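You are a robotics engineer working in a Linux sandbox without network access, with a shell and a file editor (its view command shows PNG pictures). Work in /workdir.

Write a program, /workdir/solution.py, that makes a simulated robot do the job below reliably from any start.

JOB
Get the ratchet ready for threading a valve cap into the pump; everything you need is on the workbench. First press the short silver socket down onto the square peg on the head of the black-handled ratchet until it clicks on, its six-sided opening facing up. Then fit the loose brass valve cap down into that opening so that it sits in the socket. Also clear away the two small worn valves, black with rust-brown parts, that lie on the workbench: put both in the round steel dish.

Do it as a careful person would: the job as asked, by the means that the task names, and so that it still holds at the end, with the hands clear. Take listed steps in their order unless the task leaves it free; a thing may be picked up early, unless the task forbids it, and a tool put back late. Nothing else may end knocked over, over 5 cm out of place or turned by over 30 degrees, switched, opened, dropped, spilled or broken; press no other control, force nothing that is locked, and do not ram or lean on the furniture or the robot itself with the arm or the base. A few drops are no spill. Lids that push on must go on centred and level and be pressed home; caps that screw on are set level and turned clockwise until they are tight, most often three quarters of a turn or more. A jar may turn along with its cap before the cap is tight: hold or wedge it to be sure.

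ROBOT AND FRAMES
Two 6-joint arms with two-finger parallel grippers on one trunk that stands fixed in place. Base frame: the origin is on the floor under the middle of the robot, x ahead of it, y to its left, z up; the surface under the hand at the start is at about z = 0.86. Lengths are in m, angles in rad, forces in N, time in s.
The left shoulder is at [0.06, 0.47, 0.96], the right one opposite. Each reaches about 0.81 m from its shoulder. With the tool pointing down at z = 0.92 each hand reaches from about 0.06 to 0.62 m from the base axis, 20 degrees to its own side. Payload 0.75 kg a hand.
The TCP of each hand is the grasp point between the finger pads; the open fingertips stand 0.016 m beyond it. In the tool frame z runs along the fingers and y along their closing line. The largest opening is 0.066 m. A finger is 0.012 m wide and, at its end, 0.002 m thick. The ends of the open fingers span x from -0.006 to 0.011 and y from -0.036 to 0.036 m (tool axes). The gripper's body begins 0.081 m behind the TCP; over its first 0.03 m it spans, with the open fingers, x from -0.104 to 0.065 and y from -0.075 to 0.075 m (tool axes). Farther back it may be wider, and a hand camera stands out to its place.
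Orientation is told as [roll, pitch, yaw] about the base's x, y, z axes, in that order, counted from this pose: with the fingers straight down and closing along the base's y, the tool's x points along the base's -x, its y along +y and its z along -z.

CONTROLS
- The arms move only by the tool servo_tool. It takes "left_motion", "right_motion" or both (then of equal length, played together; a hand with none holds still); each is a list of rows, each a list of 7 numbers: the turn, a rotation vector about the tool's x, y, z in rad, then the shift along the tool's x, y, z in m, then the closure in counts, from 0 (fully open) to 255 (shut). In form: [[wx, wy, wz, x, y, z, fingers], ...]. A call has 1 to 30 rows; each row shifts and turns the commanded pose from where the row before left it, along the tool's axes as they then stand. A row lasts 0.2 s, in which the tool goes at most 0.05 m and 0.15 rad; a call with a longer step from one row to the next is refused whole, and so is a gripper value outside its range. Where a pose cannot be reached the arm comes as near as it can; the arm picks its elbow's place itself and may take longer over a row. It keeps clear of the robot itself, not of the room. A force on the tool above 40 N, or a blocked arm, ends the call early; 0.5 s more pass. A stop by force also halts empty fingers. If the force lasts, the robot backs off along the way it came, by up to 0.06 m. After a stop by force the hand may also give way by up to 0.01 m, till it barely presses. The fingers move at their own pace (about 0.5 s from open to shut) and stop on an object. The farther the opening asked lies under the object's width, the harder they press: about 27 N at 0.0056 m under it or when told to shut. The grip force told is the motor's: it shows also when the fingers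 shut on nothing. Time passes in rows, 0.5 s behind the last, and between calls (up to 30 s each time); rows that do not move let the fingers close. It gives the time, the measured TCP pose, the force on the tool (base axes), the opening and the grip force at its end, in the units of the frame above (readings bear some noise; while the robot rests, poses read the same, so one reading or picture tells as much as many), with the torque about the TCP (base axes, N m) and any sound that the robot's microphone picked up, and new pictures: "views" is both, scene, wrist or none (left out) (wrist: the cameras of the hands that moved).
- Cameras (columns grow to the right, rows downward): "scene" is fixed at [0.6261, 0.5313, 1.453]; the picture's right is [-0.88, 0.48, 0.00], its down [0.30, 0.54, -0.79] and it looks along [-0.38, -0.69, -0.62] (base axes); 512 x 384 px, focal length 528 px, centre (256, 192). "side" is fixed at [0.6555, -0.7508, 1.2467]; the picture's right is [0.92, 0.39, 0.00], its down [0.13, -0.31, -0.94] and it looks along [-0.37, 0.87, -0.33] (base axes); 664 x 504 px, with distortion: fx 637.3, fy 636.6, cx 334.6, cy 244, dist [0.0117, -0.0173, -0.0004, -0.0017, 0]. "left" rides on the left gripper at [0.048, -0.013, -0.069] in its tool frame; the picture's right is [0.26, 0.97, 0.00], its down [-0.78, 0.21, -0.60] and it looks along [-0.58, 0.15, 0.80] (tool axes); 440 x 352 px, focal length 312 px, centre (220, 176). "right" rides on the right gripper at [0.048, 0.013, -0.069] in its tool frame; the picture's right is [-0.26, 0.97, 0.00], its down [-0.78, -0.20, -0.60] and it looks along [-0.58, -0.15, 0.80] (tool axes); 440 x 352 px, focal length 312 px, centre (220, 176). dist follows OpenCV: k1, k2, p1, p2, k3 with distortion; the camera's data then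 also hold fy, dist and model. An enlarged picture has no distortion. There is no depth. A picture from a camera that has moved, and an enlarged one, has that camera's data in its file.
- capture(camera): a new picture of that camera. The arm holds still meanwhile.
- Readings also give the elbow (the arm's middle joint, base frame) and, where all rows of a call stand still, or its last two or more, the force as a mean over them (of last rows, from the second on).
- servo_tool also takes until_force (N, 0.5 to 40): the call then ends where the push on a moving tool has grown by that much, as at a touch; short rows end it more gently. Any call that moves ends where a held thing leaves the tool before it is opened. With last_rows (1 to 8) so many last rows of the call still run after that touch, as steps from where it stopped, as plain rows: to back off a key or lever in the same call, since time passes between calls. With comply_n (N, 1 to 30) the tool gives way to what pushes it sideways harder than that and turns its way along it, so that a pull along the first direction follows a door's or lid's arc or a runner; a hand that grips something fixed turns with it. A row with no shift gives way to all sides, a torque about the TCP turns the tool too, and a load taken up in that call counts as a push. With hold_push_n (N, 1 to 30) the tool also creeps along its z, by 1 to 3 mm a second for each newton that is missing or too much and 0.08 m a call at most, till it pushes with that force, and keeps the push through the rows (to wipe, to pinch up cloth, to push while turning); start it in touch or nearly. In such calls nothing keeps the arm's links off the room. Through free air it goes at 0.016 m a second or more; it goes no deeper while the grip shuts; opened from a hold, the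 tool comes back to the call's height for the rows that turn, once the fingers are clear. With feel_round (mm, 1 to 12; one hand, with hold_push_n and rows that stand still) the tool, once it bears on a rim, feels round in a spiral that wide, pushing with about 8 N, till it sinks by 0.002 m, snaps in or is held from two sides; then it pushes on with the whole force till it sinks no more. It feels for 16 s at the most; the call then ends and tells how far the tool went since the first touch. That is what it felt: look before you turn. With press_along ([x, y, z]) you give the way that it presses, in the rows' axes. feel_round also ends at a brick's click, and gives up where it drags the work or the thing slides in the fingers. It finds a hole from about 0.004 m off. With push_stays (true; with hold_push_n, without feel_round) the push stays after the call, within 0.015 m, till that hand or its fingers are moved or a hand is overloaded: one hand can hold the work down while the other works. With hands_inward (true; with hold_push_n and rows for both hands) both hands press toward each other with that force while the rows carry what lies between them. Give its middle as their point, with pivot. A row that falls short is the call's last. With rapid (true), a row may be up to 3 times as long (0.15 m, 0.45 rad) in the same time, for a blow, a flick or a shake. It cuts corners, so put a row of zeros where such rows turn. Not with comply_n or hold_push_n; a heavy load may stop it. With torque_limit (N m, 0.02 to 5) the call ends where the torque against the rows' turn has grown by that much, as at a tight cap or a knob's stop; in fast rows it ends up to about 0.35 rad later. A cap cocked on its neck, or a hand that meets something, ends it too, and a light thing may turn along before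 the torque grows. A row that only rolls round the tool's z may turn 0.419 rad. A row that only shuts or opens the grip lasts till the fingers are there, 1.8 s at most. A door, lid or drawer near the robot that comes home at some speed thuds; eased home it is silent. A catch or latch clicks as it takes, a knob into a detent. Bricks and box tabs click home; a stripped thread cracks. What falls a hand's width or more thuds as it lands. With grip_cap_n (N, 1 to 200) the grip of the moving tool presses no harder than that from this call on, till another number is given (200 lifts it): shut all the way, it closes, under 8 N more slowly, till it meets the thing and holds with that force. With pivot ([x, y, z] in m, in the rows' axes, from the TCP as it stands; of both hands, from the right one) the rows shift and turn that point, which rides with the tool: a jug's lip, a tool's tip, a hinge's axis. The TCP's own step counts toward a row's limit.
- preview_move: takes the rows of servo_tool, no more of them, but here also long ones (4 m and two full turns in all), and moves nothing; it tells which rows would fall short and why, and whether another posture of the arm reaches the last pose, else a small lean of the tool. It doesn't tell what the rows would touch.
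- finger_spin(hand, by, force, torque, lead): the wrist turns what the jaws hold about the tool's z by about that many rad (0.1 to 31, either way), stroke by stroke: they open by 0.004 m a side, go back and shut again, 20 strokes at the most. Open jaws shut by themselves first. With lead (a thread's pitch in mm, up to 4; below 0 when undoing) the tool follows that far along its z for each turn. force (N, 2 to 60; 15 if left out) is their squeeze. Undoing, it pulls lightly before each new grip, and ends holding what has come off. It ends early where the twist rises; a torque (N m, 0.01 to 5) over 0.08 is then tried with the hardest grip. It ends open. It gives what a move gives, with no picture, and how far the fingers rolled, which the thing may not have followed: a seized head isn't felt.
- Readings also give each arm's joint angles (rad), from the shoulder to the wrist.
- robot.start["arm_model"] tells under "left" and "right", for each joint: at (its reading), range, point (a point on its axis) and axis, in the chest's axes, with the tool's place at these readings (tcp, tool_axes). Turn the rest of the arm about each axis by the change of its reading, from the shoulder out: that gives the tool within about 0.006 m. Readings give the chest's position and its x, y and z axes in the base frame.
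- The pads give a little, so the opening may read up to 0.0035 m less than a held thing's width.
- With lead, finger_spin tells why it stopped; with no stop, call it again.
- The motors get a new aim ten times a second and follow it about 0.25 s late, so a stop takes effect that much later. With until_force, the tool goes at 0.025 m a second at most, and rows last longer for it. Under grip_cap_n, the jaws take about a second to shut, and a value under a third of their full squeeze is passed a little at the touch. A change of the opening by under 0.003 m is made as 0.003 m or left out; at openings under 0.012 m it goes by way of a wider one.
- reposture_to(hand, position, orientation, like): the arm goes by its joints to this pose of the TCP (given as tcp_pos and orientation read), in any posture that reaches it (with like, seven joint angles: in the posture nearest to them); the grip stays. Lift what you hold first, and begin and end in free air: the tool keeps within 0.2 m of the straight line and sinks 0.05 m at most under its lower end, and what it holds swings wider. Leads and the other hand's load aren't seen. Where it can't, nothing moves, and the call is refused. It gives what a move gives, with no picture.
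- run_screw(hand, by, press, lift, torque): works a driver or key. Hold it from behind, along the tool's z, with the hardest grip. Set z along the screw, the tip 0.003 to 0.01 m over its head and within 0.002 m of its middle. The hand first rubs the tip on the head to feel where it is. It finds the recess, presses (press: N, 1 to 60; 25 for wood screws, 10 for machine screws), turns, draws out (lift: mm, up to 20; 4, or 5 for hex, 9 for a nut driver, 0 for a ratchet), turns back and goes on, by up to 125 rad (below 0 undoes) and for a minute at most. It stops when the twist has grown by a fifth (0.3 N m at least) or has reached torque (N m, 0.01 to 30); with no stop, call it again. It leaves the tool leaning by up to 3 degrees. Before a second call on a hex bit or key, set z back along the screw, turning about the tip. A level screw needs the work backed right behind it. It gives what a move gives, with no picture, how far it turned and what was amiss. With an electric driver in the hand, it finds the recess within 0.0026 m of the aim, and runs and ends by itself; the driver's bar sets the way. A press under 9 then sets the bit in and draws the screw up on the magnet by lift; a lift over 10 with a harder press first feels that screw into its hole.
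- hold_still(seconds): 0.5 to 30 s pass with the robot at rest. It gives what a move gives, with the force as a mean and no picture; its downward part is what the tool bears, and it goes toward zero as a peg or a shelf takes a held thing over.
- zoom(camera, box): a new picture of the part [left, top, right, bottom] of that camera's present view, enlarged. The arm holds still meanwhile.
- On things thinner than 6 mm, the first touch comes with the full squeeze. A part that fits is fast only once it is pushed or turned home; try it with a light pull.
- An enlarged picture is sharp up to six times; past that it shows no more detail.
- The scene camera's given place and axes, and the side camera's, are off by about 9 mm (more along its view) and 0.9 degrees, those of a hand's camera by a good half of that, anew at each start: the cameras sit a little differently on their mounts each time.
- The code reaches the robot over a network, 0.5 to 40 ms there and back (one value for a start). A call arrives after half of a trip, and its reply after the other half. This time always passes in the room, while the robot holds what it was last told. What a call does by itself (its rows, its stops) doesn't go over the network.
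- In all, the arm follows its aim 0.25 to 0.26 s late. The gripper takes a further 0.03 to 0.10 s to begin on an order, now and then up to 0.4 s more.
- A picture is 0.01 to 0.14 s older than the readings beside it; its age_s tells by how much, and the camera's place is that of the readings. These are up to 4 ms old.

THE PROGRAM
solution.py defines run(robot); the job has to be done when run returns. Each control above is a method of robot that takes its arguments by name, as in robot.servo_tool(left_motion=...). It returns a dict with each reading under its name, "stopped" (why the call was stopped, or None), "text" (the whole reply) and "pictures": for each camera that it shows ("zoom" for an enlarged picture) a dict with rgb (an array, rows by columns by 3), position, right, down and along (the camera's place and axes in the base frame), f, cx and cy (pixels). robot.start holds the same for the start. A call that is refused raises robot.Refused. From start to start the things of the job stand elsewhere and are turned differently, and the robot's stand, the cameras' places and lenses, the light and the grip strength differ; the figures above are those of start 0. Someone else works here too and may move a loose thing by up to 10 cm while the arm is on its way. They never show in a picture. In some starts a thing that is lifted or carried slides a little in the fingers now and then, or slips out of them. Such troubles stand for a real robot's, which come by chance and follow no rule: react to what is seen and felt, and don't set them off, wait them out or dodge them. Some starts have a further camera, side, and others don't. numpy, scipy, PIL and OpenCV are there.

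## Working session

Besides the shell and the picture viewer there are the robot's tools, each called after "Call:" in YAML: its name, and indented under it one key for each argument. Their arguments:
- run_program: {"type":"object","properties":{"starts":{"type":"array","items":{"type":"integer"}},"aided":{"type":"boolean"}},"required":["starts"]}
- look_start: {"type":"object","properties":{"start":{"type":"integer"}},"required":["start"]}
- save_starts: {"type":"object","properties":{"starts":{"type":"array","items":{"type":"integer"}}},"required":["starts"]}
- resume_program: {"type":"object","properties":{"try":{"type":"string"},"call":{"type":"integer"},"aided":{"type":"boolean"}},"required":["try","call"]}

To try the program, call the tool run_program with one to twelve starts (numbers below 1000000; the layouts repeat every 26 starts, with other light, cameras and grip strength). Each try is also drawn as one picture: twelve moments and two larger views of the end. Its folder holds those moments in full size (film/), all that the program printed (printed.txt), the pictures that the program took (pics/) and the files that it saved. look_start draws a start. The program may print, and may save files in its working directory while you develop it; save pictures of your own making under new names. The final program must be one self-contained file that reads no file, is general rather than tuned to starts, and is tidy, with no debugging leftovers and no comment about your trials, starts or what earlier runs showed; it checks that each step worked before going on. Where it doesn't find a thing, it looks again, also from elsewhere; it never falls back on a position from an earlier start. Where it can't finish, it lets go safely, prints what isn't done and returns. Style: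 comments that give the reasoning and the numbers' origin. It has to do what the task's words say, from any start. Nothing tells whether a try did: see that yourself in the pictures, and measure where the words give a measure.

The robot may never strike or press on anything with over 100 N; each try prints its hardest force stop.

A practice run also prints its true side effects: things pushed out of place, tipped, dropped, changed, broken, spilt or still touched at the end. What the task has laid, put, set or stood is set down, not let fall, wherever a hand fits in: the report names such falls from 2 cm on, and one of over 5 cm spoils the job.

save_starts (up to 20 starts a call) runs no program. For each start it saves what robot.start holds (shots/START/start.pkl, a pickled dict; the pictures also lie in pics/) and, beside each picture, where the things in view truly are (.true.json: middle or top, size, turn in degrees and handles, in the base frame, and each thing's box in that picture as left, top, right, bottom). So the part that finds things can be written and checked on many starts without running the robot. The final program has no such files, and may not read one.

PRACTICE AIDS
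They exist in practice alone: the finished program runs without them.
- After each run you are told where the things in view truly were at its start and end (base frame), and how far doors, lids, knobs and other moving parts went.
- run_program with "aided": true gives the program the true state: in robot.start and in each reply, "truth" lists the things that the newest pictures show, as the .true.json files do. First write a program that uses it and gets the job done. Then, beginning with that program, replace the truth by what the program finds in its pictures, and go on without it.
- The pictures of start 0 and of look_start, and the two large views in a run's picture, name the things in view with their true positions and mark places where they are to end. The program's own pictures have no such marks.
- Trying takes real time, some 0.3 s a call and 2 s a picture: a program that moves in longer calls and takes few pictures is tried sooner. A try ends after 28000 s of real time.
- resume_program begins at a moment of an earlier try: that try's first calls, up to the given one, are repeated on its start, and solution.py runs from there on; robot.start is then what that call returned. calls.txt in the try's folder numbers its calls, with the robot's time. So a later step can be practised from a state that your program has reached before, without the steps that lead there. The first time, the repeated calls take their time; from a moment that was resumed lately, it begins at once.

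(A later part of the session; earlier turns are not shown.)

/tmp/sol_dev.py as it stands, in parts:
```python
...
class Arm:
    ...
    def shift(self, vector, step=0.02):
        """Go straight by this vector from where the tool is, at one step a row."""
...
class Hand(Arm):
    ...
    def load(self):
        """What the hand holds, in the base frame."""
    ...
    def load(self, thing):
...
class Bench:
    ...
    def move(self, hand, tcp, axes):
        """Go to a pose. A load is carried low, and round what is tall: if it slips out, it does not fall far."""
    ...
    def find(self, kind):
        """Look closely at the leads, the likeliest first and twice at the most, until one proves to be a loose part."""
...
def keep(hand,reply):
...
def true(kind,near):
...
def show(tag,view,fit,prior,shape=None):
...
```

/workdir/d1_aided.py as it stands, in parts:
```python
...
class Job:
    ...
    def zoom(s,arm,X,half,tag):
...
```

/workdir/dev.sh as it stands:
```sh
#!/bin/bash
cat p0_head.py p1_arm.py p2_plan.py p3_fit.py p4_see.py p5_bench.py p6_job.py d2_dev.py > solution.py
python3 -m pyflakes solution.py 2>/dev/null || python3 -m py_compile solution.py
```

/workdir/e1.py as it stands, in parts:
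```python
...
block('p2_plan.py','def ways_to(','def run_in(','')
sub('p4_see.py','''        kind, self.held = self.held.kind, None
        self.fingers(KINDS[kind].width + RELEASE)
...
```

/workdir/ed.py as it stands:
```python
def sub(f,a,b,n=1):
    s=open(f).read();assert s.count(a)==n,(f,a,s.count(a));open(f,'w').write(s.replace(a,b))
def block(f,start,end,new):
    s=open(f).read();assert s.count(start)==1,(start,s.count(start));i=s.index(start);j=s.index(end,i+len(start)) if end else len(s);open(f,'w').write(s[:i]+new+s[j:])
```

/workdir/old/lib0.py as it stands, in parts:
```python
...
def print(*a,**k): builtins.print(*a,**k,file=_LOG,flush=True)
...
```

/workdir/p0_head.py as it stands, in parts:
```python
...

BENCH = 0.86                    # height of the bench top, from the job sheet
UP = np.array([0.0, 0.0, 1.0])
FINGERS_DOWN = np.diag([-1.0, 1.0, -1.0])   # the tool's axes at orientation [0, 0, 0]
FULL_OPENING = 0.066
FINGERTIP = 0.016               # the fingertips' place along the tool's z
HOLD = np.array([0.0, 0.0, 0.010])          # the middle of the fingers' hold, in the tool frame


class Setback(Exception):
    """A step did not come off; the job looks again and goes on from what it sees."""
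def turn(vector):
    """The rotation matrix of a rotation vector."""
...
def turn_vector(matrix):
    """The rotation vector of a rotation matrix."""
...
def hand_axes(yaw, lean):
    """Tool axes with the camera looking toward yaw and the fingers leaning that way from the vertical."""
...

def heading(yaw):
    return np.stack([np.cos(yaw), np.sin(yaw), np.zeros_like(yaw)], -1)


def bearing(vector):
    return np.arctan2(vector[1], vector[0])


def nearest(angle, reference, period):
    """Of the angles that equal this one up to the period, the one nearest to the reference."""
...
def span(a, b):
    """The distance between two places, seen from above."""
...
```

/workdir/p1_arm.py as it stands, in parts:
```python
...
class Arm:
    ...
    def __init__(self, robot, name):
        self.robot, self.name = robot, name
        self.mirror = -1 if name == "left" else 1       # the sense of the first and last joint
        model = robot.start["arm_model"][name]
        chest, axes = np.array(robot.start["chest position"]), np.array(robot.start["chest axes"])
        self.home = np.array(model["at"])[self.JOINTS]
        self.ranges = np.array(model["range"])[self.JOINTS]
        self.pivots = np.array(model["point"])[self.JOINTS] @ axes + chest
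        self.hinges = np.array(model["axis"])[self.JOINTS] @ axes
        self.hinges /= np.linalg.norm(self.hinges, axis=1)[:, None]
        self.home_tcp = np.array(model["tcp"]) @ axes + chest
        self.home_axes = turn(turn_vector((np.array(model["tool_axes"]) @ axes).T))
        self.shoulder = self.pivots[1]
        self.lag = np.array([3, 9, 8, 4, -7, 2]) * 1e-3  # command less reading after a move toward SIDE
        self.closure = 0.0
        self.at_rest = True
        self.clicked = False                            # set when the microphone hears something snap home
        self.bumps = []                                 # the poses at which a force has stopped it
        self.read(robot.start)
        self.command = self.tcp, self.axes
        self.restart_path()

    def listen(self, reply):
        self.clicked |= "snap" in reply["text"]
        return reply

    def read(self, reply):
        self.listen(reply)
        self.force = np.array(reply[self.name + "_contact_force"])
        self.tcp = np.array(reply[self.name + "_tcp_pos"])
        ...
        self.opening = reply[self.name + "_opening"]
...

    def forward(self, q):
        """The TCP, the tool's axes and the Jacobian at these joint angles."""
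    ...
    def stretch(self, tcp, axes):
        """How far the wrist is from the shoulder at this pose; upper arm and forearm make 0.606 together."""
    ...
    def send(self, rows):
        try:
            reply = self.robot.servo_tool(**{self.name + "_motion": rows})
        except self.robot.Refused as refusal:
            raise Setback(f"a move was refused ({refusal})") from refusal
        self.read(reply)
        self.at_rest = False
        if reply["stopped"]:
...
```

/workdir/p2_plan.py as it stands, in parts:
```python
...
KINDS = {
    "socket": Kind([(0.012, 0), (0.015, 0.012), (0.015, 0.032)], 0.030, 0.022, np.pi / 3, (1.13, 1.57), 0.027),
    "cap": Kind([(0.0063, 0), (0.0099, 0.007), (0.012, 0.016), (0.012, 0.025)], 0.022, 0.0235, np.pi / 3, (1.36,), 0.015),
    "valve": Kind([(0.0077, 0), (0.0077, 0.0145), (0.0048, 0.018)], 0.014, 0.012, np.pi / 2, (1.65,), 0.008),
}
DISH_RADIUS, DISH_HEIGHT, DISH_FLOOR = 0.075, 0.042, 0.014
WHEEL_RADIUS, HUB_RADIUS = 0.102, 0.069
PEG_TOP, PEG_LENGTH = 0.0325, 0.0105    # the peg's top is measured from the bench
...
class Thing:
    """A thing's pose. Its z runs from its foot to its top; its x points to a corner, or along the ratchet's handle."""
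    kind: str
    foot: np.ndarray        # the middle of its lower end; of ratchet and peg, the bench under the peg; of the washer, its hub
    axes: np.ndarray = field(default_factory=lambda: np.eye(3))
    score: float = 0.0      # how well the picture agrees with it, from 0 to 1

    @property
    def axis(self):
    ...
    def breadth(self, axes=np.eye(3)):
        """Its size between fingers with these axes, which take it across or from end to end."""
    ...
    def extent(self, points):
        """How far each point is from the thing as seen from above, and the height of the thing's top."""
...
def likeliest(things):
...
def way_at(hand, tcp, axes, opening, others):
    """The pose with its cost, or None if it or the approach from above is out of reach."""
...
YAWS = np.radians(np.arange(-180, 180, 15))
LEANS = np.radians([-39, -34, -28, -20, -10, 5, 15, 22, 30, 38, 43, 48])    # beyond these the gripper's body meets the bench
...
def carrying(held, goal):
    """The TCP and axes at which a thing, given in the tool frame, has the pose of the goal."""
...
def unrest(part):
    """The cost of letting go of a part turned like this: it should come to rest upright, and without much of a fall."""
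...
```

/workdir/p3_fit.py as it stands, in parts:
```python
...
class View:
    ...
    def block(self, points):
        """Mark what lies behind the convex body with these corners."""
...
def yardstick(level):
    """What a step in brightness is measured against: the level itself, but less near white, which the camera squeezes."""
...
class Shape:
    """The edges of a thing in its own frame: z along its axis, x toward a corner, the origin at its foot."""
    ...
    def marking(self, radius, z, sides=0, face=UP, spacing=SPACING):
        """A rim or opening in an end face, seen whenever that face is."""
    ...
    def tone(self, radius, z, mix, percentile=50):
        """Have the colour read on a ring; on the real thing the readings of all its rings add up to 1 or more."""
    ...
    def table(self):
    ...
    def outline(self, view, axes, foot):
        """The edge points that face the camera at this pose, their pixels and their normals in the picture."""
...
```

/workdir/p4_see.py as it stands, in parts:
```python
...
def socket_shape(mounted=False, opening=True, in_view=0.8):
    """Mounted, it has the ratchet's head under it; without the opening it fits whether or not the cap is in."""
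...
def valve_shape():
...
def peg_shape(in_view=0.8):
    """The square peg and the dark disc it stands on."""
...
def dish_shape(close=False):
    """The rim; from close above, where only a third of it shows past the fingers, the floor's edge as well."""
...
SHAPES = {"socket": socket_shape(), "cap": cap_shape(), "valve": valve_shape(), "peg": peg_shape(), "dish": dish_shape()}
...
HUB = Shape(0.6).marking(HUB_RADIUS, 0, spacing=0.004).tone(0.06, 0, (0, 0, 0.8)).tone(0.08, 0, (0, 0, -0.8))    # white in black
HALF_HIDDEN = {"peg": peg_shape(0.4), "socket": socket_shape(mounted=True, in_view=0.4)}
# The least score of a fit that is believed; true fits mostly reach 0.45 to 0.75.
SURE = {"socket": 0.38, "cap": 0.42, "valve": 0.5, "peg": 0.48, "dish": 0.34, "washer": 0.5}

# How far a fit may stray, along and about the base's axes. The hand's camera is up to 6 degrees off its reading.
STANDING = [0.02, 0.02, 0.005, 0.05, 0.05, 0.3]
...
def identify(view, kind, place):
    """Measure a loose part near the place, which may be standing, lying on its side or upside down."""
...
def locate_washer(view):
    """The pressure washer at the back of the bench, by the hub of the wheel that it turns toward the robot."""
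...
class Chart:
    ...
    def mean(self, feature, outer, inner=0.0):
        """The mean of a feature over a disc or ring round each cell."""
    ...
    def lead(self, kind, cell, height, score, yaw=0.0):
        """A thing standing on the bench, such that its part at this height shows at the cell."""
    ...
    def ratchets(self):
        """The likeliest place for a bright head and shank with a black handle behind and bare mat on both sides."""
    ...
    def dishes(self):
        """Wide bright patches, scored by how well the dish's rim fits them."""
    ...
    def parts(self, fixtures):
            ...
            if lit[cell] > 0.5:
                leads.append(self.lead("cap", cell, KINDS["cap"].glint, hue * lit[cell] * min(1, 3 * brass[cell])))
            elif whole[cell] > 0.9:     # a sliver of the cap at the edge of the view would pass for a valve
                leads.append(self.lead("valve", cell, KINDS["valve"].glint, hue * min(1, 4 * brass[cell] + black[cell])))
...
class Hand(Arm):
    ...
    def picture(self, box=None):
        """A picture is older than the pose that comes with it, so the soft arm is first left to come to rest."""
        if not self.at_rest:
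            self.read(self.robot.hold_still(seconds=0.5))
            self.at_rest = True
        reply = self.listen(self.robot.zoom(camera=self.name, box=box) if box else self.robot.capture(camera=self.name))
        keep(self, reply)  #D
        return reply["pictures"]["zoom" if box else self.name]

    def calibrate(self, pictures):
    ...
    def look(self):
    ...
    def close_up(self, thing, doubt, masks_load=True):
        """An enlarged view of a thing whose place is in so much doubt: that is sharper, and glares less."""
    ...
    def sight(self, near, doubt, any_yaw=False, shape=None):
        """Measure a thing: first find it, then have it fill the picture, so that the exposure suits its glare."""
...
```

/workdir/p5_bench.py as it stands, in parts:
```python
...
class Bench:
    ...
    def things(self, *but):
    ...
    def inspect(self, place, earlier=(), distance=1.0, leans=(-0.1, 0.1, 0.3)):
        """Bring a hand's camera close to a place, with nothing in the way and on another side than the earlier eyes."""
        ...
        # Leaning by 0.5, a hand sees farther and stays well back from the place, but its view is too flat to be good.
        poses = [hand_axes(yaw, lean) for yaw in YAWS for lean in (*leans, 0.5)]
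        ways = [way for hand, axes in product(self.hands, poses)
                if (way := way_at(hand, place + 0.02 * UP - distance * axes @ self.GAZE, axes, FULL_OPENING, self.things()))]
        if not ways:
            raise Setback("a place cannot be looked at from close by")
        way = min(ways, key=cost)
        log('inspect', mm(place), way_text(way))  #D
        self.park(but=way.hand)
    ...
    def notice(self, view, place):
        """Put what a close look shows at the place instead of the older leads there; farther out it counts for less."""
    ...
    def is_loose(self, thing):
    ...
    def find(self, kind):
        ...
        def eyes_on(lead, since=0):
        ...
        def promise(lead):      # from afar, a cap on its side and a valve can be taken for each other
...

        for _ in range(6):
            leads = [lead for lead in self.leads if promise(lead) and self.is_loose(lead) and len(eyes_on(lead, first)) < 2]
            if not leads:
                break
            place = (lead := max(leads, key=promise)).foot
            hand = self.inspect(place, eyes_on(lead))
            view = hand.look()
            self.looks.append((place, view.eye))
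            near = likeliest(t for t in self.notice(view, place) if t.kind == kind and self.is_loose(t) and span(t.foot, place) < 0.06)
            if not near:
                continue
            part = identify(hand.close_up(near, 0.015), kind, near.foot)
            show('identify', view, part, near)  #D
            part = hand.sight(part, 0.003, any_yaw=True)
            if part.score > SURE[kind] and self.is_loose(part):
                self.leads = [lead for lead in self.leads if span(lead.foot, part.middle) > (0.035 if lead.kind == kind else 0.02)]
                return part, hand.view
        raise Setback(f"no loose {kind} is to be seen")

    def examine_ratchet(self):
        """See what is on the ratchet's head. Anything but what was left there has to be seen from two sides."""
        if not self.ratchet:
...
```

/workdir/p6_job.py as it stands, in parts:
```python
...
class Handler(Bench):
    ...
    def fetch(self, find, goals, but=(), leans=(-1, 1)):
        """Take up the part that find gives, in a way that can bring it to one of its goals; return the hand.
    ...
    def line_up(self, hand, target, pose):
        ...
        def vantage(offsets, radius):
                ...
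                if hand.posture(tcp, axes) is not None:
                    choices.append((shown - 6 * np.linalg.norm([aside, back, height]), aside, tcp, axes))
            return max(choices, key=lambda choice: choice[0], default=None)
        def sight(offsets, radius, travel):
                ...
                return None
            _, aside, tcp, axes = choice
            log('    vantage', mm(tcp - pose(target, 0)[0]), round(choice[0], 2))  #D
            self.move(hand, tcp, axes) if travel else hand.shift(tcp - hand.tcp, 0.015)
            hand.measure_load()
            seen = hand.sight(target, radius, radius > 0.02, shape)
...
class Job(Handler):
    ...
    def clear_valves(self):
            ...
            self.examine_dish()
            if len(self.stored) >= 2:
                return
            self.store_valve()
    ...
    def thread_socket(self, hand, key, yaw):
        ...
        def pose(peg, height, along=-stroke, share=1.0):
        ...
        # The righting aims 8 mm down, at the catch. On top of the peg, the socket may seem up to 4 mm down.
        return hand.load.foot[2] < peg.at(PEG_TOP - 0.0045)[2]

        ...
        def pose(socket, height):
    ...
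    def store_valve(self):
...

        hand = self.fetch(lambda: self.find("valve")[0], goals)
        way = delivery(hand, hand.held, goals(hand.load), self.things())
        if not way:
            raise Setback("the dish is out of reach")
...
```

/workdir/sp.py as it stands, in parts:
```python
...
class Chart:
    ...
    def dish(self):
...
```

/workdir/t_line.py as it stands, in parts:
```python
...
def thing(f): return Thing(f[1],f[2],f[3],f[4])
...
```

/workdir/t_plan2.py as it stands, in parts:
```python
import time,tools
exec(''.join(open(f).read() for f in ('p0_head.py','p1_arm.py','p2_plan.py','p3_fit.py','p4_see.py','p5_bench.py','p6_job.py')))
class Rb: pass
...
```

Call:
resume_program:
  try: "055_start44"
  call: 123
  aided: true

```text
start 44: the program ran to its end; ended at 140 s after 4 calls; force stops 0; side effects: none; picture: runs/056_start44/film.png
truly, at the start (base frame, m): ratchet wrench drive middle [0.31, 0.042, 0.887], turned to -0.0 degrees (shut 0.0, open 360.0); brass valve cap middle [0.472, 0.064, 0.873], turned 81.0 degrees; wrench socket middle [0.46, 0.183, 0.876], turned -49.0 degrees; worn valve middle [0.419, 0.04, 0.869], turned -172.0 degrees; steel parts dish middle [0.365, -0.173, 0.881], turned 127.0 degrees; worn valve middle [0.361, -0.005, 0.869], turned -57.0 degrees; ratchet wrench middle [0.31, 0.153, 0.874], turned -90.0 degrees; ratchet wrench reversing dial middle [0.31, 0.042, 0.863], turned to -0.0 degrees (shut 0.0, open 40.0); coupler sleeve middle [0.568, 0.218, 1.209], slid to -0.0 (shut 0.0, open 0.005); wheel middle [0.543, -0.084, 0.962], turned to -0.0 degrees (shut 0.0, open 360.0); off button middle [0.566, -0.112, 1.194], slid to -0.0 (shut 0.0, open 0.004); on button middle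 [0.566, -0.112, 1.214], slid to -0.0 (shut 0.0, open 0.004); pressure knob middle [0.639, 0.218, 1.279], turned to 0.0 degrees (shut 0.0, open 330.0); flat screwdriver middle [0.502, 0.467, 0.87], turned 1.0 degrees; pressure washer middle [0.725, 0.021, 1.315], turned -90.0 degrees
truly, at the end (base frame, m): ratchet wrench drive middle [0.314, 0.044, 0.887], turned to 49.5 degrees (shut 0.0, open 360.0); brass valve cap middle [0.472, 0.064, 0.873], turned 81.0 degrees; wrench socket middle [0.314, 0.044, 0.898], turned -33.0 degrees; worn valve middle [0.419, 0.04, 0.869], turned -172.0 degrees; steel parts dish middle [0.365, -0.173, 0.881], turned 127.0 degrees; worn valve middle [0.361, -0.005, 0.869], turned -57.0 degrees; ratchet wrench reversing dial middle [0.314, 0.044, 0.863], turned to -0.0 degrees (shut 0.0, open 40.0); ratchet wrench middle [0.312, 0.155, 0.874], turned -89.0 degrees; wheel middle [0.543, -0.084, 0.962], turned to -0.0 degrees (shut 0.0, open 360.0); off button middle [0.566, -0.112, 1.194], slid to -0.0 (shut 0.0, open 0.004); on button middle [0.566, -0.112, 1.214], slid to -0.0 (shut 0.0, open 0.004); coupler sleeve middle [0.568, 0.218, 1.209], slid to -0.0 (shut 0.0, open 0.005); flat screwdriver middle [0.502, 0.467, 0.87], turned 1.0 degrees
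truly, parts that move: ratchet wrench drive turns from 0 (shut) to 360 (open) degrees: -0 at the start, -0 to 49.5 on the way, 49.5 at the end; ratchet wrench reversing dial turns from 0 (shut) to 40 (open) degrees: -0 at the start, -0 to -0 on the way, -0 at the end; coupler sleeve slides from 0 (shut) to 5 (open) mm: -0 at the start, -0 to -0 on the way, -0 at the end; wheel turns from 0 (shut) to 360 (open) degrees: -0 at the start, -0 to -0 on the way, -0 at the end; off button slides from 0 (shut) to 4 (open) mm: -0 at the start, -0 to -0 on the way, -0 at the end; on button slides from 0 (shut) to 4 (open) mm: -0 at the start, -0 to -0 on the way, -0 at the end; pressure knob turns from 0 (shut) to 330 (open) degrees: 0 at the start, 0 to 0 on the way, 0 at the end; torque setting grip turns from 0 (shut) to 300 (open) degrees: 0 at the start, 0 to 0 on the way, 0 at the end
```

```bash
cd /workdir && cp /tmp/sol_dev.py solution.py; ls start0/pics shots/0 shots/0/pics 2>/dev/null; python3 - <<'E'
import json,glob
for f in sorted(glob.glob('shots/0/pics/*scene*.true.json')):
    T=json.load(open(f))
    for t in (T if isinstance(T,list) else T.get('things',T)):
        if any(k in str(t.get('name','')) for k in ('cap','socket','goal','drive','valve','dish')): print(t)
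E
ls old; ls *.txt
```

```text
shots/0:
pics
start.pkl

shots/0/pics:
000_left.json
000_left.png
000_left.true.json
000_right.json
000_right.png
000_right.true.json
000_scene.json
000_scene.png
000_scene.true.json
000_side.json
000_side.png
000_side.true.json

start0/pics:
000_left.json
000_left.png
000_right.json
000_right.png
000_scene.json
000_scene.png
000_side.json
000_side.png
{'name': 'ratchet wrench drive', 'centre': [0.36, 0.042, 0.887], 'moves': 'turns', 'axis': [0.0, 0.0, 1.0], 'pivot': [0.36, 0.042, 0.882], 'now': -0.0, 'shut_open': [0.0, 360.0], 'box': [240, 246, 256, 260]}
{'name': 'brass valve cap', 'centre': [0.516, 0.066, 0.873], 'size': [0.025, 0.022, 0.025], 'yaw': -172.0, 'tilt': 0, 'foot_top_z': [0.86, 0.885], 'box': [148, 295, 165, 317]}
{'name': 'wrench socket', 'centre': [0.417, 0.13, 0.876], 'size': [0.032, 0.029, 0.032], 'yaw': -42.0, 'tilt': 0, 'foot_top_z': [0.86, 0.892], 'box': [230, 296, 253, 326]}
{'name': 'worn valve', 'centre': [0.41, -0.048, 0.869], 'size': [0.016, 0.016, 0.018], 'yaw': 50.0, 'tilt': 0, 'foot_top_z': [0.86, 0.878], 'box': [189, 228, 200, 242]}
{'name': 'steel parts dish', 'centre': [0.414, -0.218, 0.881], 'size': [0.15, 0.146, 0.042], 'yaw': -31.0, 'tilt': 0, 'foot_top_z': [0.86, 0.902], 'box': [110, 141, 195, 200]}
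{'name': 'worn valve', 'centre': [0.412, 0.04, 0.869], 'size': [0.016, 0.016, 0.018], 'yaw': -33.0, 'tilt': 0, 'foot_top_z': [0.86, 0.878], 'box': [211, 264, 222, 279]}
{'name': 'flat screwdriver', 'centre': [0.552, 0.467, 0.87], 'size': [0.215, 0.02, 0.023], 'yaw': 1.0, 'tilt': 30, 'foot_top_z': [0.855, 0.884]}
an1.py
an2.py
arm1.py
arm2.py
e1.py
e2.py
e3.py
e4.py
e5.py
e6.py
e7.py
e8.py
kin0.py
lib0.py
p0_head_v1.py
p1_arm_v1.py
p2_plan_v1.py
p3_before_sweep.py
p3_fit_v1.py
v030
v032
v033
v040
v048
v055
a.txt
b.txt
c.txt
log.txt
```

View /workdir/start0/pics/000_scene.png

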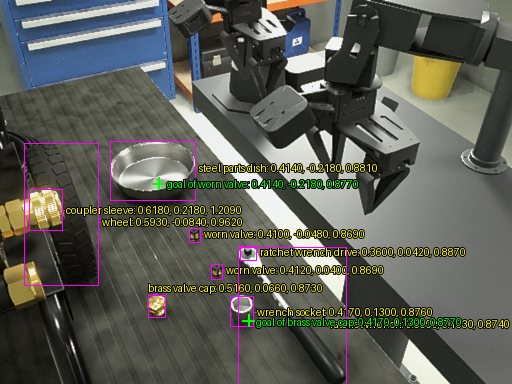

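```bash
cd /workdir && for f in runs/04[0-9]_*/log.txt runs/05[0-9]_*/log.txt; do grep -vE "#[0-9]|vantage|inspect|notice" $f | grep -B3 "left the tool" | sed -E 's/ +/ /g' | cut -c1-48 | tr '\n' '|' | sed "s#^#${f:5:11} #"; [ -n "$(grep 'left the tool' $f)" ] && echo; done | cut -c1-420 | head -40
```

```text
042_start12  220 opening 0.0213| 222 seat [left yaw -56 lean 17 cost 0.0]| 222 move [115.1, 121.1, 121.1]| 225 SETBACK stopped in row 1 (left hand): the h|
046_start21  339 opening 0.0121| 340 store [right yaw -60 lean 30 cost 12.1] val| 340 move [83.6, 89.2, 89.4]| 353 SETBACK stopped in row 2 (right hand): the |
048_start36  114 opening 0.0211| 117 seat [left yaw -24 lean 14 cost 0.6]| 117 move [120.0, 126.0]| 118 SETBACK stopped in row 3 (left hand): the h|
050_start38  231 opening 0.0213| 233 seat [left yaw -83 lean 22 cost 0.2]| 233 move [111.5, 117.5, 117.5]| 238 SETBACK stopped in row 10 (left hand): the |--| 365 opening 0.0213| 367 seat [left yaw -83 lean 15 cost 0.1]| 367 move [112.0, 118.0, 118.0]| 370 SETBACK stopped in row 4 (left hand): the h|
055_start51  262 opening 0.0212| 264 seat [left yaw -57 lean 15 cost 0.0]| 264 move [111.4, 117.4, 117.4]| 266 SETBACK stopped in row 4 (left hand): the h|--| 566 opening 0.0212| 568 seat [left yaw -58 lean 13 cost 0.0]| 568 move [122.0, 128.0, 128.0]| 569 SETBACK stopped in row 1 (left hand): the h|
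```

```bash
cd /workdir && python3 - <<'E'
from ed import *
sub('p1_arm.py','''        self.read(robot.start)
''','''        self.read(robot.start)
''')
block('p1_arm.py','''    def listen(self, reply):''','''        self.force = ''','''    def call(self, control, **arguments):
        """Use one of the robot's controls, with an ear to the microphone."""
        try:
            reply = control(**arguments)
        except self.robot.Refused as refusal:
            raise Setback(f"the robot refused a call ({refusal})") from refusal
        self.clicked |= "snap" in reply["text"]
        return reply

    def read(self, reply):
''')
block('p1_arm.py','''        try:
            reply = self.robot.servo_tool''','''        self.read(reply)
        self.at_rest = False''','''        reply = self.call(self.robot.servo_tool, **{self.name + "_motion": rows})
''')
sub('p4_see.py','self.read(self.robot.hold_still(seconds=0.5))','self.read(self.call(self.robot.hold_still, seconds=0.5))')
sub('p4_see.py','''        reply = self.listen(self.robot.zoom(camera=self.name, box=box) if box else self.robot.capture(camera=self.name))
        keep(self, reply)  #D
        return reply["pictures"]["zoom" if box else self.name]
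''','''        control = partial(self.robot.zoom, box=box) if box else self.robot.capture
        reply = self.call(control, camera=self.name)
        keep(self, reply)  #D
        return reply["pictures"]["zoom" if box else self.name]
''')
E
cat > final.sh <<'E'
#!/bin/bash
cat p0_head.py p1_arm.py p2_plan.py p3_fit.py p4_see.py p5_bench.py p6_job.py | grep -v '#D$' > solution.py
python3 -m py_compile solution.py
E
chmod +x final.sh; ./final.sh; wc solution.py; for f in p[0-6]*.py; do grep -v '#D$' $f | awk -v f=$f 'length>120 {n++} END {print f, n}'; done; grep -nv '#D$' p[0-6]*.py | awk -F: '{l=$0; sub(/^[^:]*:[^:]*:/,"",l); if (length(l)>120) print $1":"$2": "l}' | sed -E 's/^(p[0-9])_[a-z]*.py/\1/' | cut -c1-170
```

```text
 1739 12080 94650 solution.py
p0_head.py 
p1_arm.py 1
p2_plan.py 6
p3_fit.py 4
p4_see.py 13
p5_bench.py 7
p6_job.py 8
p1:171:         return [(self.tcp + part * (tcp - self.tcp) + np.sin(np.pi * part) * bow, self.forward(self.q + part * (goal - self.q))[1])
p2:20:     "cap": Kind([(0.0063, 0), (0.0099, 0.007), (0.012, 0.016), (0.012, 0.025)], 0.022, 0.0235, np.pi / 3, (1.36,), 0.015),
p2:37:     foot: np.ndarray        # the middle of its lower end; of ratchet and peg, the bench under the peg; of the washer, its hub
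p2:83:         """Where such fingers take it. Upside down it is taken by the end that is up; the fingertips stay off the bench."""
p2:85:         point = self.middle if self.breadth(axes) == kind.height else self.at(kind.grip if self.tilt < 2.3 else kind.height / 3)
p2:176:     bumps = sum(span(tcp, at) < 0.08 and np.linalg.norm(turn_vector(axes @ turned.T)) < 0.5 for at, turned in hand.bumps)
p2:190: LEANS = np.radians([-39, -34, -28, -20, -10, 5, 15, 22, 30, 38, 43, 48])    # beyond these the gripper's body meets the bench
p3:11:         rgb = cv2.resize(picture["rgb"].astype(np.float32), (round(columns * scale), round(rows * scale)), interpolation=cv2.INTER_AREA)
p3:57:         across, down = (cv2.Sobel(self.rgb, -1, *order, scale=1 / 8) / yardstick(self.rgb) for order in ((1, 0), (0, 1)))
p3:81:     """What a step in brightness is measured against: the level itself, but less near white, which the camera squeezes."""
p3:158:         rows = self.table[np.choose(self.table[:, 12].astype(int), [np.maximum(first, second) > least, first * second < 0,
p4:88: SHAPES = {"socket": socket_shape(), "cap": cap_shape(), "valve": valve_shape(), "peg": peg_shape(), "dish": dish_shape()}
p4:91: HUB = Shape(0.6).marking(HUB_RADIUS, 0, spacing=0.004).tone(0.06, 0, (0, 0, 0.8)).tone(0.08, 0, (0, 0, -0.8))    # white in black
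p4:135:         detail = len(SHAPES[kind].outline(view, fit.axes, fit.foot)[0])     # a sparse outline fits by chance more easily
p4:209:     floor = np.mgrid[-70:71, -70:71, 0:1].reshape(3, 141, 141).T / 1000 + dish.at(DISH_FLOOR)   # a point to the millimetre
p4:219:     return [Thing("valve", floor[spot].mean(0)) for spot in spots if spot.sum() > 100 and np.percentile(yellow[spot], 90) > 0.15]
p4:228:     AREA = np.array([[0.24, -0.45], [0.62, 0.45]])     # from the bench's front edge to the washer, as far as both arms reach
p4:239:         self.inside = self.known & np.all(np.abs(self.places[..., :2] - self.AREA.mean(0)) < np.ptp(self.AREA, axis=0) / 2, -1)
p4:310:                 leads.append(self.lead("valve", cell, KINDS["valve"].glint, hue * min(1, 4 * brass[cell] + black[cell])))
p4:317:                 leads.append(self.lead("socket", cell, KINDS["socket"].glint, fill * whole[cell] ** 4 - 3 * brass[cell]))
p4:326:             gap = thing.extent(points)[0] if thing.kind == "ratchet" else np.hypot(*(points - thing.foot)[:, :2].T) - DISH_RADIUS
p4:372:         """The view of a picture taken at this pose, with the camera placed so that it sees the fingers where they are."""
p4:392:         half = size / 2 * min(1, 2 * (0.024 + doubt) * outlook.focal / depth / size[1])    # no part is over 48 mm across
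p4:408:         """Fit the load near its last pose; unless that is plainly right, wherever it may have slid, and then close in."""
p5:41:             if not bow or all(at[0] > edge and hand.stretch(np.r_[at[:2], height], turned) < 0.572 for at, turned in route):
p5:74:             found = [t for t in chart.ratchets() if t.score > 0.15] + [t for t in chart.dishes() if t.score > SURE["dish"]]
p5:101:                 if (way := way_at(hand, place + 0.02 * UP - distance * axes @ self.GAZE, axes, FULL_OPENING, self.things()))]
p5:139:             leads = [lead for lead in self.leads if promise(lead) and self.is_loose(lead) and len(eyes_on(lead, first)) < 2]
p5:146:             near = likeliest(t for t in self.notice(view, place) if t.kind == kind and self.is_loose(t) and span(t.foot, place) < 0.06)
p5:153:                 self.leads = [lead for lead in self.leads if span(lead.foot, part.middle) > (0.035 if lead.kind == kind else 0.02)]
p5:179:         view = self.inspect(self.dish.foot, distance=1.8, leans=(-0.1, 0.05)).look()      # steeply, to see past its wall
p6:35:                 if leans[0] < lean < leans[1] and (way.hand, lean) not in tried and not (direct and way.cost > direct.cost):
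p6:55:             return way.cost + (1 + earlier) * min(unrest(part.turned(hand_axes(0, lean) @ way.axes.T)) for lean in LEANS)
p6:104:         """The best way to put a held part on a free spot: upright if the wrist allows, and in reach of the next step."""
p6:193:         left, right = (sight(product(side * np.arange(0.02, 0.046, 0.005), backs, [0.012]), 0.01, False) or seen for side in (1, -1))
p6:194:         target = replace(left, foot=(left.foot + right.foot) / 2).turned(turn(turn_vector(right.axes @ left.axes.T) / 2))
p6:215:         self.keys = []          # the flats to try as lying over a side of the socket's square hole, as angles from its x
p6:300:             axes = turn(-share * tilt * heading(diagonal + np.pi / 2)) @ turn(nearest(-key, yaw - peg.yaw, np.pi / 2) * UP)
p6:398:     ready = ready and job.persist(job.prepare_ratchet)      # the valves were taken from close by: see that all still holds
```

```bash
cd /workdir && python3 - <<'E'
from ed import *
sub('p0_head.py','''BENCH = 0.86                    # height of the bench top, from the job sheet
UP = np.array([0.0, 0.0, 1.0])
FINGERS_DOWN = np.diag([-1.0, 1.0, -1.0])   # the tool's axes at orientation [0, 0, 0]
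FULL_OPENING = 0.066
FINGERTIP = 0.016               # the fingertips' place along the tool's z
''','''UP = np.array([0.0, 0.0, 1.0])
# From the job sheet:
BENCH = 0.86                                # the height of the bench top
FINGERS_DOWN = np.diag([-1.0, 1.0, -1.0])   # the tool's axes at orientation [0, 0, 0]
FULL_OPENING = 0.066
FINGERTIP = 0.016                           # the fingertips' place along the tool's z
''')
sub('p0_head.py','''def heading(yaw):
''','''def heading(yaw):
    """The level unit vector of a yaw, or those of several."""
''')
sub('p0_head.py','''def bearing(vector):
''','''def bearing(vector):
    """The yaw of a vector."""
''')
sub('p1_arm.py','''        return [(self.tcp + part * (tcp - self.tcp) + np.sin(np.pi * part) * bow, self.forward(self.q + part * (goal - self.q))[1])
''','''        return [(self.tcp + part * (tcp - self.tcp) + np.sin(np.pi * part) * bow,
                 self.forward(self.q + part * (goal - self.q))[1])
''')
sub('p2_plan.py','''(0.012, 0.025)], 0.022, 0.0235, np.pi / 3, (1.36,), 0.015),''','''(0.012, 0.025)],
                0.022, 0.0235, np.pi / 3, (1.36,), 0.015),''')
sub('p2_plan.py','''    """A thing's pose. Its z runs from its foot to its top; its x points to a corner, or along the ratchet's handle."""
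    kind: str
    foot: np.ndarray        # the middle of its lower end; of ratchet and peg, the bench under the peg; of the washer, its hub
''','''    """A thing's pose. Its z runs from its foot to its top; its x points to a corner, or along the ratchet's handle.

    The foot is the middle of its lower end: for ratchet and peg the bench under the peg, for the washer a wheel's hub.
    """
    kind: str
    foot: np.ndarray
''')
sub('p2_plan.py','''        """Where such fingers take it. Upside down it is taken by the end that is up; the fingertips stay off the bench."""
        kind = KINDS[self.kind]
        point = self.middle if self.breadth(axes) == kind.height else self.at(kind.grip if self.tilt < 2.3 else kind.height / 3)
''','''        """Where such fingers take it: upside down, by the end that is up. The fingertips stay off the bench."""
        kind = KINDS[self.kind]
        across = self.at(kind.grip if self.tilt < 2.3 else kind.height / 3)
        point = self.middle if self.breadth(axes) == kind.height else across
''')
sub('p2_plan.py','''    bumps = sum(span(tcp, at) < 0.08 and np.linalg.norm(turn_vector(axes @ turned.T)) < 0.5 for at, turned in hand.bumps)
''','''    bumps = sum(span(tcp, at) < 0.08 and np.linalg.norm(turn_vector(axes @ turned.T)) < 0.5
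                for at, turned in hand.bumps)
''')
sub('p2_plan.py','''    # beyond these the gripper's body meets the bench''','''    # beyond these the gripper meets the bench''')
sub('p3_fit.py','''        rgb = cv2.resize(picture["rgb"].astype(np.float32), (round(columns * scale), round(rows * scale)), interpolation=cv2.INTER_AREA)
''','''        size = round(columns * scale), round(rows * scale)
        rgb = cv2.resize(picture["rgb"].astype(np.float32), size, interpolation=cv2.INTER_AREA)
''')
sub('p3_fit.py','''        across, down = (cv2.Sobel(self.rgb, -1, *order, scale=1 / 8) / yardstick(self.rgb) for order in ((1, 0), (0, 1)))
''','''        across, down = (cv2.Sobel(self.rgb, -1, *order, scale=1 / 8) / yardstick(self.rgb)
                        for order in ((1, 0), (0, 1)))
''')
sub('p3_fit.py','''the level itself, but less near white, which the camera squeezes."""''','''the level, but less near white, which the camera squeezes."""''')
sub('p3_fit.py','''        rows = self.table[np.choose(self.table[:, 12].astype(int), [np.maximum(first, second) > least, first * second < 0,
                                                                     np.minimum(first, second) > least])]
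''','''        facing = np.maximum(first, second) > least, first * second < 0, np.minimum(first, second) > least
        rows = self.table[np.choose(self.table[:, 12].astype(int), facing)]
''')
sub('p4_see.py','''"valve": valve_shape(), "peg": peg_shape(), "dish": dish_shape()}''','''"valve": valve_shape(),
          "peg": peg_shape(), "dish": dish_shape()}''')
sub('p4_see.py','''HUB = Shape(0.6).marking(HUB_RADIUS, 0, spacing=0.004).tone(0.06, 0, (0, 0, 0.8)).tone(0.08, 0, (0, 0, -0.8))    # white in black
HALF_HIDDEN = {"peg": peg_shape(0.4), "socket": socket_shape(mounted=True, in_view=0.4)}
# The least score of a fit that is believed; true fits mostly reach 0.45 to 0.75.
''','''HALF_HIDDEN = {"peg": peg_shape(0.4), "socket": socket_shape(mounted=True, in_view=0.4)}
# The hub of the washer's wheel is a white disc in a black tyre.
HUB = Shape(0.6).marking(HUB_RADIUS, 0, spacing=0.004).tone(0.06, 0, (0, 0, 0.8)).tone(0.08, 0, (0, 0, -0.8))
# The least score of a fit that is believed. Glare always wipes out some edges, so even a true fit stays under 0.8.
''')
sub('p4_see.py','''        detail = len(SHAPES[kind].outline(view, fit.axes, fit.foot)[0])     # a sparse outline fits by chance more easily
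''','''        detail = len(SHAPES[kind].outline(view, fit.axes, fit.foot)[0])     # a sparse outline fits by chance more often
''')
sub('p4_see.py','''    floor = np.mgrid[-70:71, -70:71, 0:1].reshape(3, 141, 141).T / 1000 + dish.at(DISH_FLOOR)   # a point to the millimetre
''','''    floor = np.mgrid[-70:71, -70:71, 0:1].reshape(3, 141, 141).T / 1000 + dish.at(DISH_FLOOR)   # a millimetre grid
''')
sub('p4_see.py','''    return [Thing("valve", floor[spot].mean(0)) for spot in spots if spot.sum() > 100 and np.percentile(yellow[spot], 90) > 0.15]
''','''    return [Thing("valve", floor[spot].mean(0))
            for spot in spots if spot.sum() > 100 and np.percentile(yellow[spot], 90) > 0.15]
''')
sub('p4_see.py','''[0.62, 0.45]])     # from the bench's front edge to the washer, as far as both arms reach''','''[0.62, 0.45]])     # from the bench's front edge to as far as the arms reach''')
sub('p4_see.py','''        self.inside = self.known & np.all(np.abs(self.places[..., :2] - self.AREA.mean(0)) < np.ptp(self.AREA, axis=0) / 2, -1)
''','''        flat = self.places[..., :2]
        self.inside = self.known & np.all((flat > self.AREA[0]) & (flat < self.AREA[1]), axis=-1)
''')
sub('p4_see.py','''                leads.append(self.lead("cap", cell, KINDS["cap"].glint, hue * lit[cell] * min(1, 3 * brass[cell])))
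''','''                score = hue * lit[cell] * min(1, 3 * brass[cell])
                leads.append(self.lead("cap", cell, KINDS["cap"].glint, score))
''')
sub('p4_see.py','''                leads.append(self.lead("valve", cell, KINDS["valve"].glint, hue * min(1, 4 * brass[cell] + black[cell])))
''','''                score = hue * min(1, 4 * brass[cell] + black[cell])
                leads.append(self.lead("valve", cell, KINDS["valve"].glint, score))
''')
sub('p4_see.py','''                leads.append(self.lead("socket", cell, KINDS["socket"].glint, fill * whole[cell] ** 4 - 3 * brass[cell]))
''','''                score = fill * whole[cell] ** 4 - 3 * brass[cell]
                leads.append(self.lead("socket", cell, KINDS["socket"].glint, score))
''')
sub('p4_see.py','''            gap = thing.extent(points)[0] if thing.kind == "ratchet" else np.hypot(*(points - thing.foot)[:, :2].T) - DISH_RADIUS
''','''            off_centre = np.hypot(*(points - thing.foot)[:, :2].T)
            gap = thing.extent(points)[0] if thing.kind == "ratchet" else off_centre - DISH_RADIUS
''')
sub('p4_see.py','''with the camera placed so that it sees the fingers where they are."""''','''with the camera placed so as to see the fingers where they are."""''')
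sub('p4_see.py','''size[1])    # no part is over 48 mm across''','''size[1])    # no part is over 48 mm wide''')
sub('p4_see.py','''unless that is plainly right, wherever it may have slid, and then close in."""''','''unless that is plainly right, wherever it may have slid; then close in."""''')
sub('p5_bench.py','''            if not bow or all(at[0] > edge and hand.stretch(np.r_[at[:2], height], turned) < 0.572 for at, turned in route):
''','''            if not bow or all(at[0] > edge and hand.stretch(np.r_[at[:2], height], turned) < 0.572
                              for at, turned in route):
''')
sub('p5_bench.py','''            found = [t for t in chart.ratchets() if t.score > 0.15] + [t for t in chart.dishes() if t.score > SURE["dish"]]
            fixtures += found + [t for t in [locate_washer(chart.view)] if t.score > SURE["washer"]]
''','''            found = [thing for thing in chart.ratchets() + chart.dishes() if thing.score > SURE[thing.kind]]
            fixtures += found + [thing for thing in [locate_washer(chart.view)] if thing.score > SURE["washer"]]
''')
sub('p4_see.py','''"dish": 0.34, "washer": 0.5}''','''"dish": 0.34, "washer": 0.5, "ratchet": 0.15}''')
sub('p5_bench.py','''        poses = [hand_axes(yaw, lean) for yaw in YAWS for lean in (*leans, 0.5)]
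        ways = [way for hand, axes in product(self.hands, poses)
                if (way := way_at(hand, place + 0.02 * UP - distance * axes @ self.GAZE, axes, FULL_OPENING, self.things()))]
        if not ways:
            raise Setback("a place cannot be looked at from close by")
        way = min(ways, key=cost)
''','''        poses = [hand_axes(yaw, lean) for yaw in YAWS for lean in (*leans, 0.5)]
        ways = (way_at(hand, place + 0.02 * UP - distance * axes @ self.GAZE, axes, FULL_OPENING, self.things())
                for hand, axes in product(self.hands, poses))
        way = min(filter(None, ways), key=cost, default=None)
        if not way:
            raise Setback("a place cannot be looked at from close by")
''')
block('p5_bench.py','''        for _ in range(6):
            leads = [lead for lead''','''        raise Setback(f"no loose''','''        for _ in range(6):
            leads = [lead for lead in filter(self.is_loose, self.leads)
                     if promise(lead) and len(eyes_on(lead, first)) < 2]
            if not leads:
                break
            place = (lead := max(leads, key=promise)).foot
            hand = self.inspect(place, eyes_on(lead))
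            view = hand.look()
            self.looks.append((place, view.eye))
            near = likeliest(lead for lead in self.notice(view, place)
                             if lead.kind == kind and self.is_loose(lead) and span(lead.foot, place) < 0.06)
            if not near:
                continue
            part = identify(hand.close_up(near, 0.015), kind, near.foot)
            show('identify', view, part, near)  #D
            part = hand.sight(part, 0.003, any_yaw=True)
            if part.score > SURE[kind] and self.is_loose(part):
                self.leads = [lead for lead in self.leads
                              if span(lead.foot, part.middle) > (0.035 if lead.kind == kind else 0.02)]
                return part, hand.view
''')
sub('p5_bench.py','''.look()      # steeply, to see past its wall''','''.look()    # steeply, past its wall''')
sub('p6_job.py','''                if leans[0] < lean < leans[1] and (way.hand, lean) not in tried and not (direct and way.cost > direct.cost):
''','''                beaten = direct and way.cost > direct.cost
                if leans[0] < lean < leans[1] and (way.hand, lean) not in tried and not beaten:
''')
sub('p6_job.py','''            return way.cost + (1 + earlier) * min(unrest(part.turned(hand_axes(0, lean) @ way.axes.T)) for lean in LEANS)
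''','''            ends = (part.turned(hand_axes(0, lean) @ way.axes.T) for lean in LEANS)
            return way.cost + (1 + earlier) * min(map(unrest, ends))
''')
sub('p6_job.py','''upright if the wrist allows, and in reach of the next step."""''','''upright if the wrist allows, and in reach of its goal."""''')
sub('p6_job.py','''        left, right = (sight(product(side * np.arange(0.02, 0.046, 0.005), backs, [0.012]), 0.01, False) or seen for side in (1, -1))
        target = replace(left, foot=(left.foot + right.foot) / 2).turned(turn(turn_vector(right.axes @ left.axes.T) / 2))
''','''        left, right = (sight(product(side * np.arange(0.02, 0.046, 0.005), backs, [0.012]), 0.01, False) or seen
                       for side in (1, -1))
        halfway = turn(turn_vector(right.axes @ left.axes.T) / 2)
        target = replace(left, foot=(left.foot + right.foot) / 2).turned(halfway)
''')
sub('p6_job.py','''        self.keys = []          # the flats to try as lying over a side of the socket's square hole, as angles from its x
''','''        self.keys = []      # the flats to try as lying over a side of the socket's square hole, as angles from its x
''')
sub('p6_job.py','''            axes = turn(-share * tilt * heading(diagonal + np.pi / 2)) @ turn(nearest(-key, yaw - peg.yaw, np.pi / 2) * UP)
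            foot = peg.at(PEG_TOP) + height * UP + along * heading(peg.yaw + diagonal)
            return carrying(hand.held, Thing("socket", foot, peg.axes @ axes))
''','''            tilted = turn(-share * tilt * heading(diagonal + np.pi / 2))
            keyed = turn(nearest(-key, yaw - peg.yaw, np.pi / 2) * UP)
            foot = peg.at(PEG_TOP) + height * UP + along * heading(peg.yaw + diagonal)
            return carrying(hand.held, Thing("socket", foot, peg.axes @ tilted @ keyed))
''')
sub('p6_job.py','''      # the valves were taken from close by: see that all still holds''','''      # the hands have worked close by: see that all still holds''')
E
./final.sh; awk 'length>120 {print FILENAME":"NR": "$0}' solution.py; python3 - <<'E'
import ast,re
src=open('/workdir/solution.py').read();t=ast.parse(src)
names=[n.name for n in ast.walk(t) if isinstance(n,(ast.FunctionDef,ast.ClassDef))]
for n in ast.walk(t):
    if isinstance(n,ast.Name) and isinstance(n.ctx,ast.Store): names.append(n.id)
    if isinstance(n,ast.Attribute) and isinstance(n.ctx,ast.Store): names.append(n.attr)
    if isinstance(n,ast.arg): names.append(n.arg)
loads={n.id for n in ast.walk(t) if isinstance(n,ast.Name) and isinstance(n.ctx,ast.Load)}|{n.attr for n in ast.walk(t) if isinstance(n,ast.Attribute) and isinstance(n.ctx,ast.Load)}
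print('unused',sorted(set(names)-loads))
for f in ast.walk(t):
    if isinstance(f,ast.FunctionDef):
        st={n.id for n in ast.walk(f) if isinstance(n,ast.Name) and isinstance(n.ctx,ast.Store)}|{a.arg for a in f.args.args}
        ld={n.id for n in ast.walk(f) if isinstance(n,ast.Name) and isinstance(n.ctx,ast.Load)}
        if st-ld-{'_','self'}: print(f.name,st-ld)
import builtins
defined=set(names)|set(dir(builtins))|{a.asname or a.name for n in ast.walk(t) if isinstance(n,(ast.Import,ast.ImportFrom)) for a in n.names}|{n.name for n in ast.walk(t) if isinstance(n,ast.ExceptHandler)}
print('undefined',{n.id for n in ast.walk(t) if isinstance(n,ast.Name)}-defined)
E
```

```text
unused ['_', 'run']
sight {'aside', '_'}
undefined set()
```

```bash
cd /workdir && python3 - <<'E'
from ed import *
sub('p6_job.py','height]), aside, tcp, axes))','height]), tcp, axes))')
sub('p6_job.py','_, aside, tcp, axes = choice','_, tcp, axes = choice')
sub('p6_job.py','''            self.move(hand, tcp, axes) if travel else hand.shift(tcp - hand.tcp, 0.015)
''','''            if travel:
                self.move(hand, tcp, axes)
            else:
                hand.shift(tcp - hand.tcp, 0.015)
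''')
sub('p6_job.py','return hand.load.foot[2] < peg.at(PEG_TOP - 0.0045)[2]','return hand.clicked or hand.load.foot[2] < peg.at(PEG_TOP - 0.0045)[2]')
sub('p6_job.py','''as angles from its x
''','''as angles from its x
        self.valves_taken = 0
''')
sub('p6_job.py','''            if len(self.stored) >= 2:
''','''            if min(len(self.stored), self.valves_taken) >= 2:       # a reflection in the dish must not pass for one
''')
sub('p6_job.py','''        hand = self.fetch(lambda: self.find("valve")[0], goals)
''','''        hand = self.fetch(lambda: self.find("valve")[0], goals)
        self.valves_taken += 1
''')
E
./dev.sh; mkdir -p old/v057; cp p*.py old/v057/
```

```text
(no output)
```

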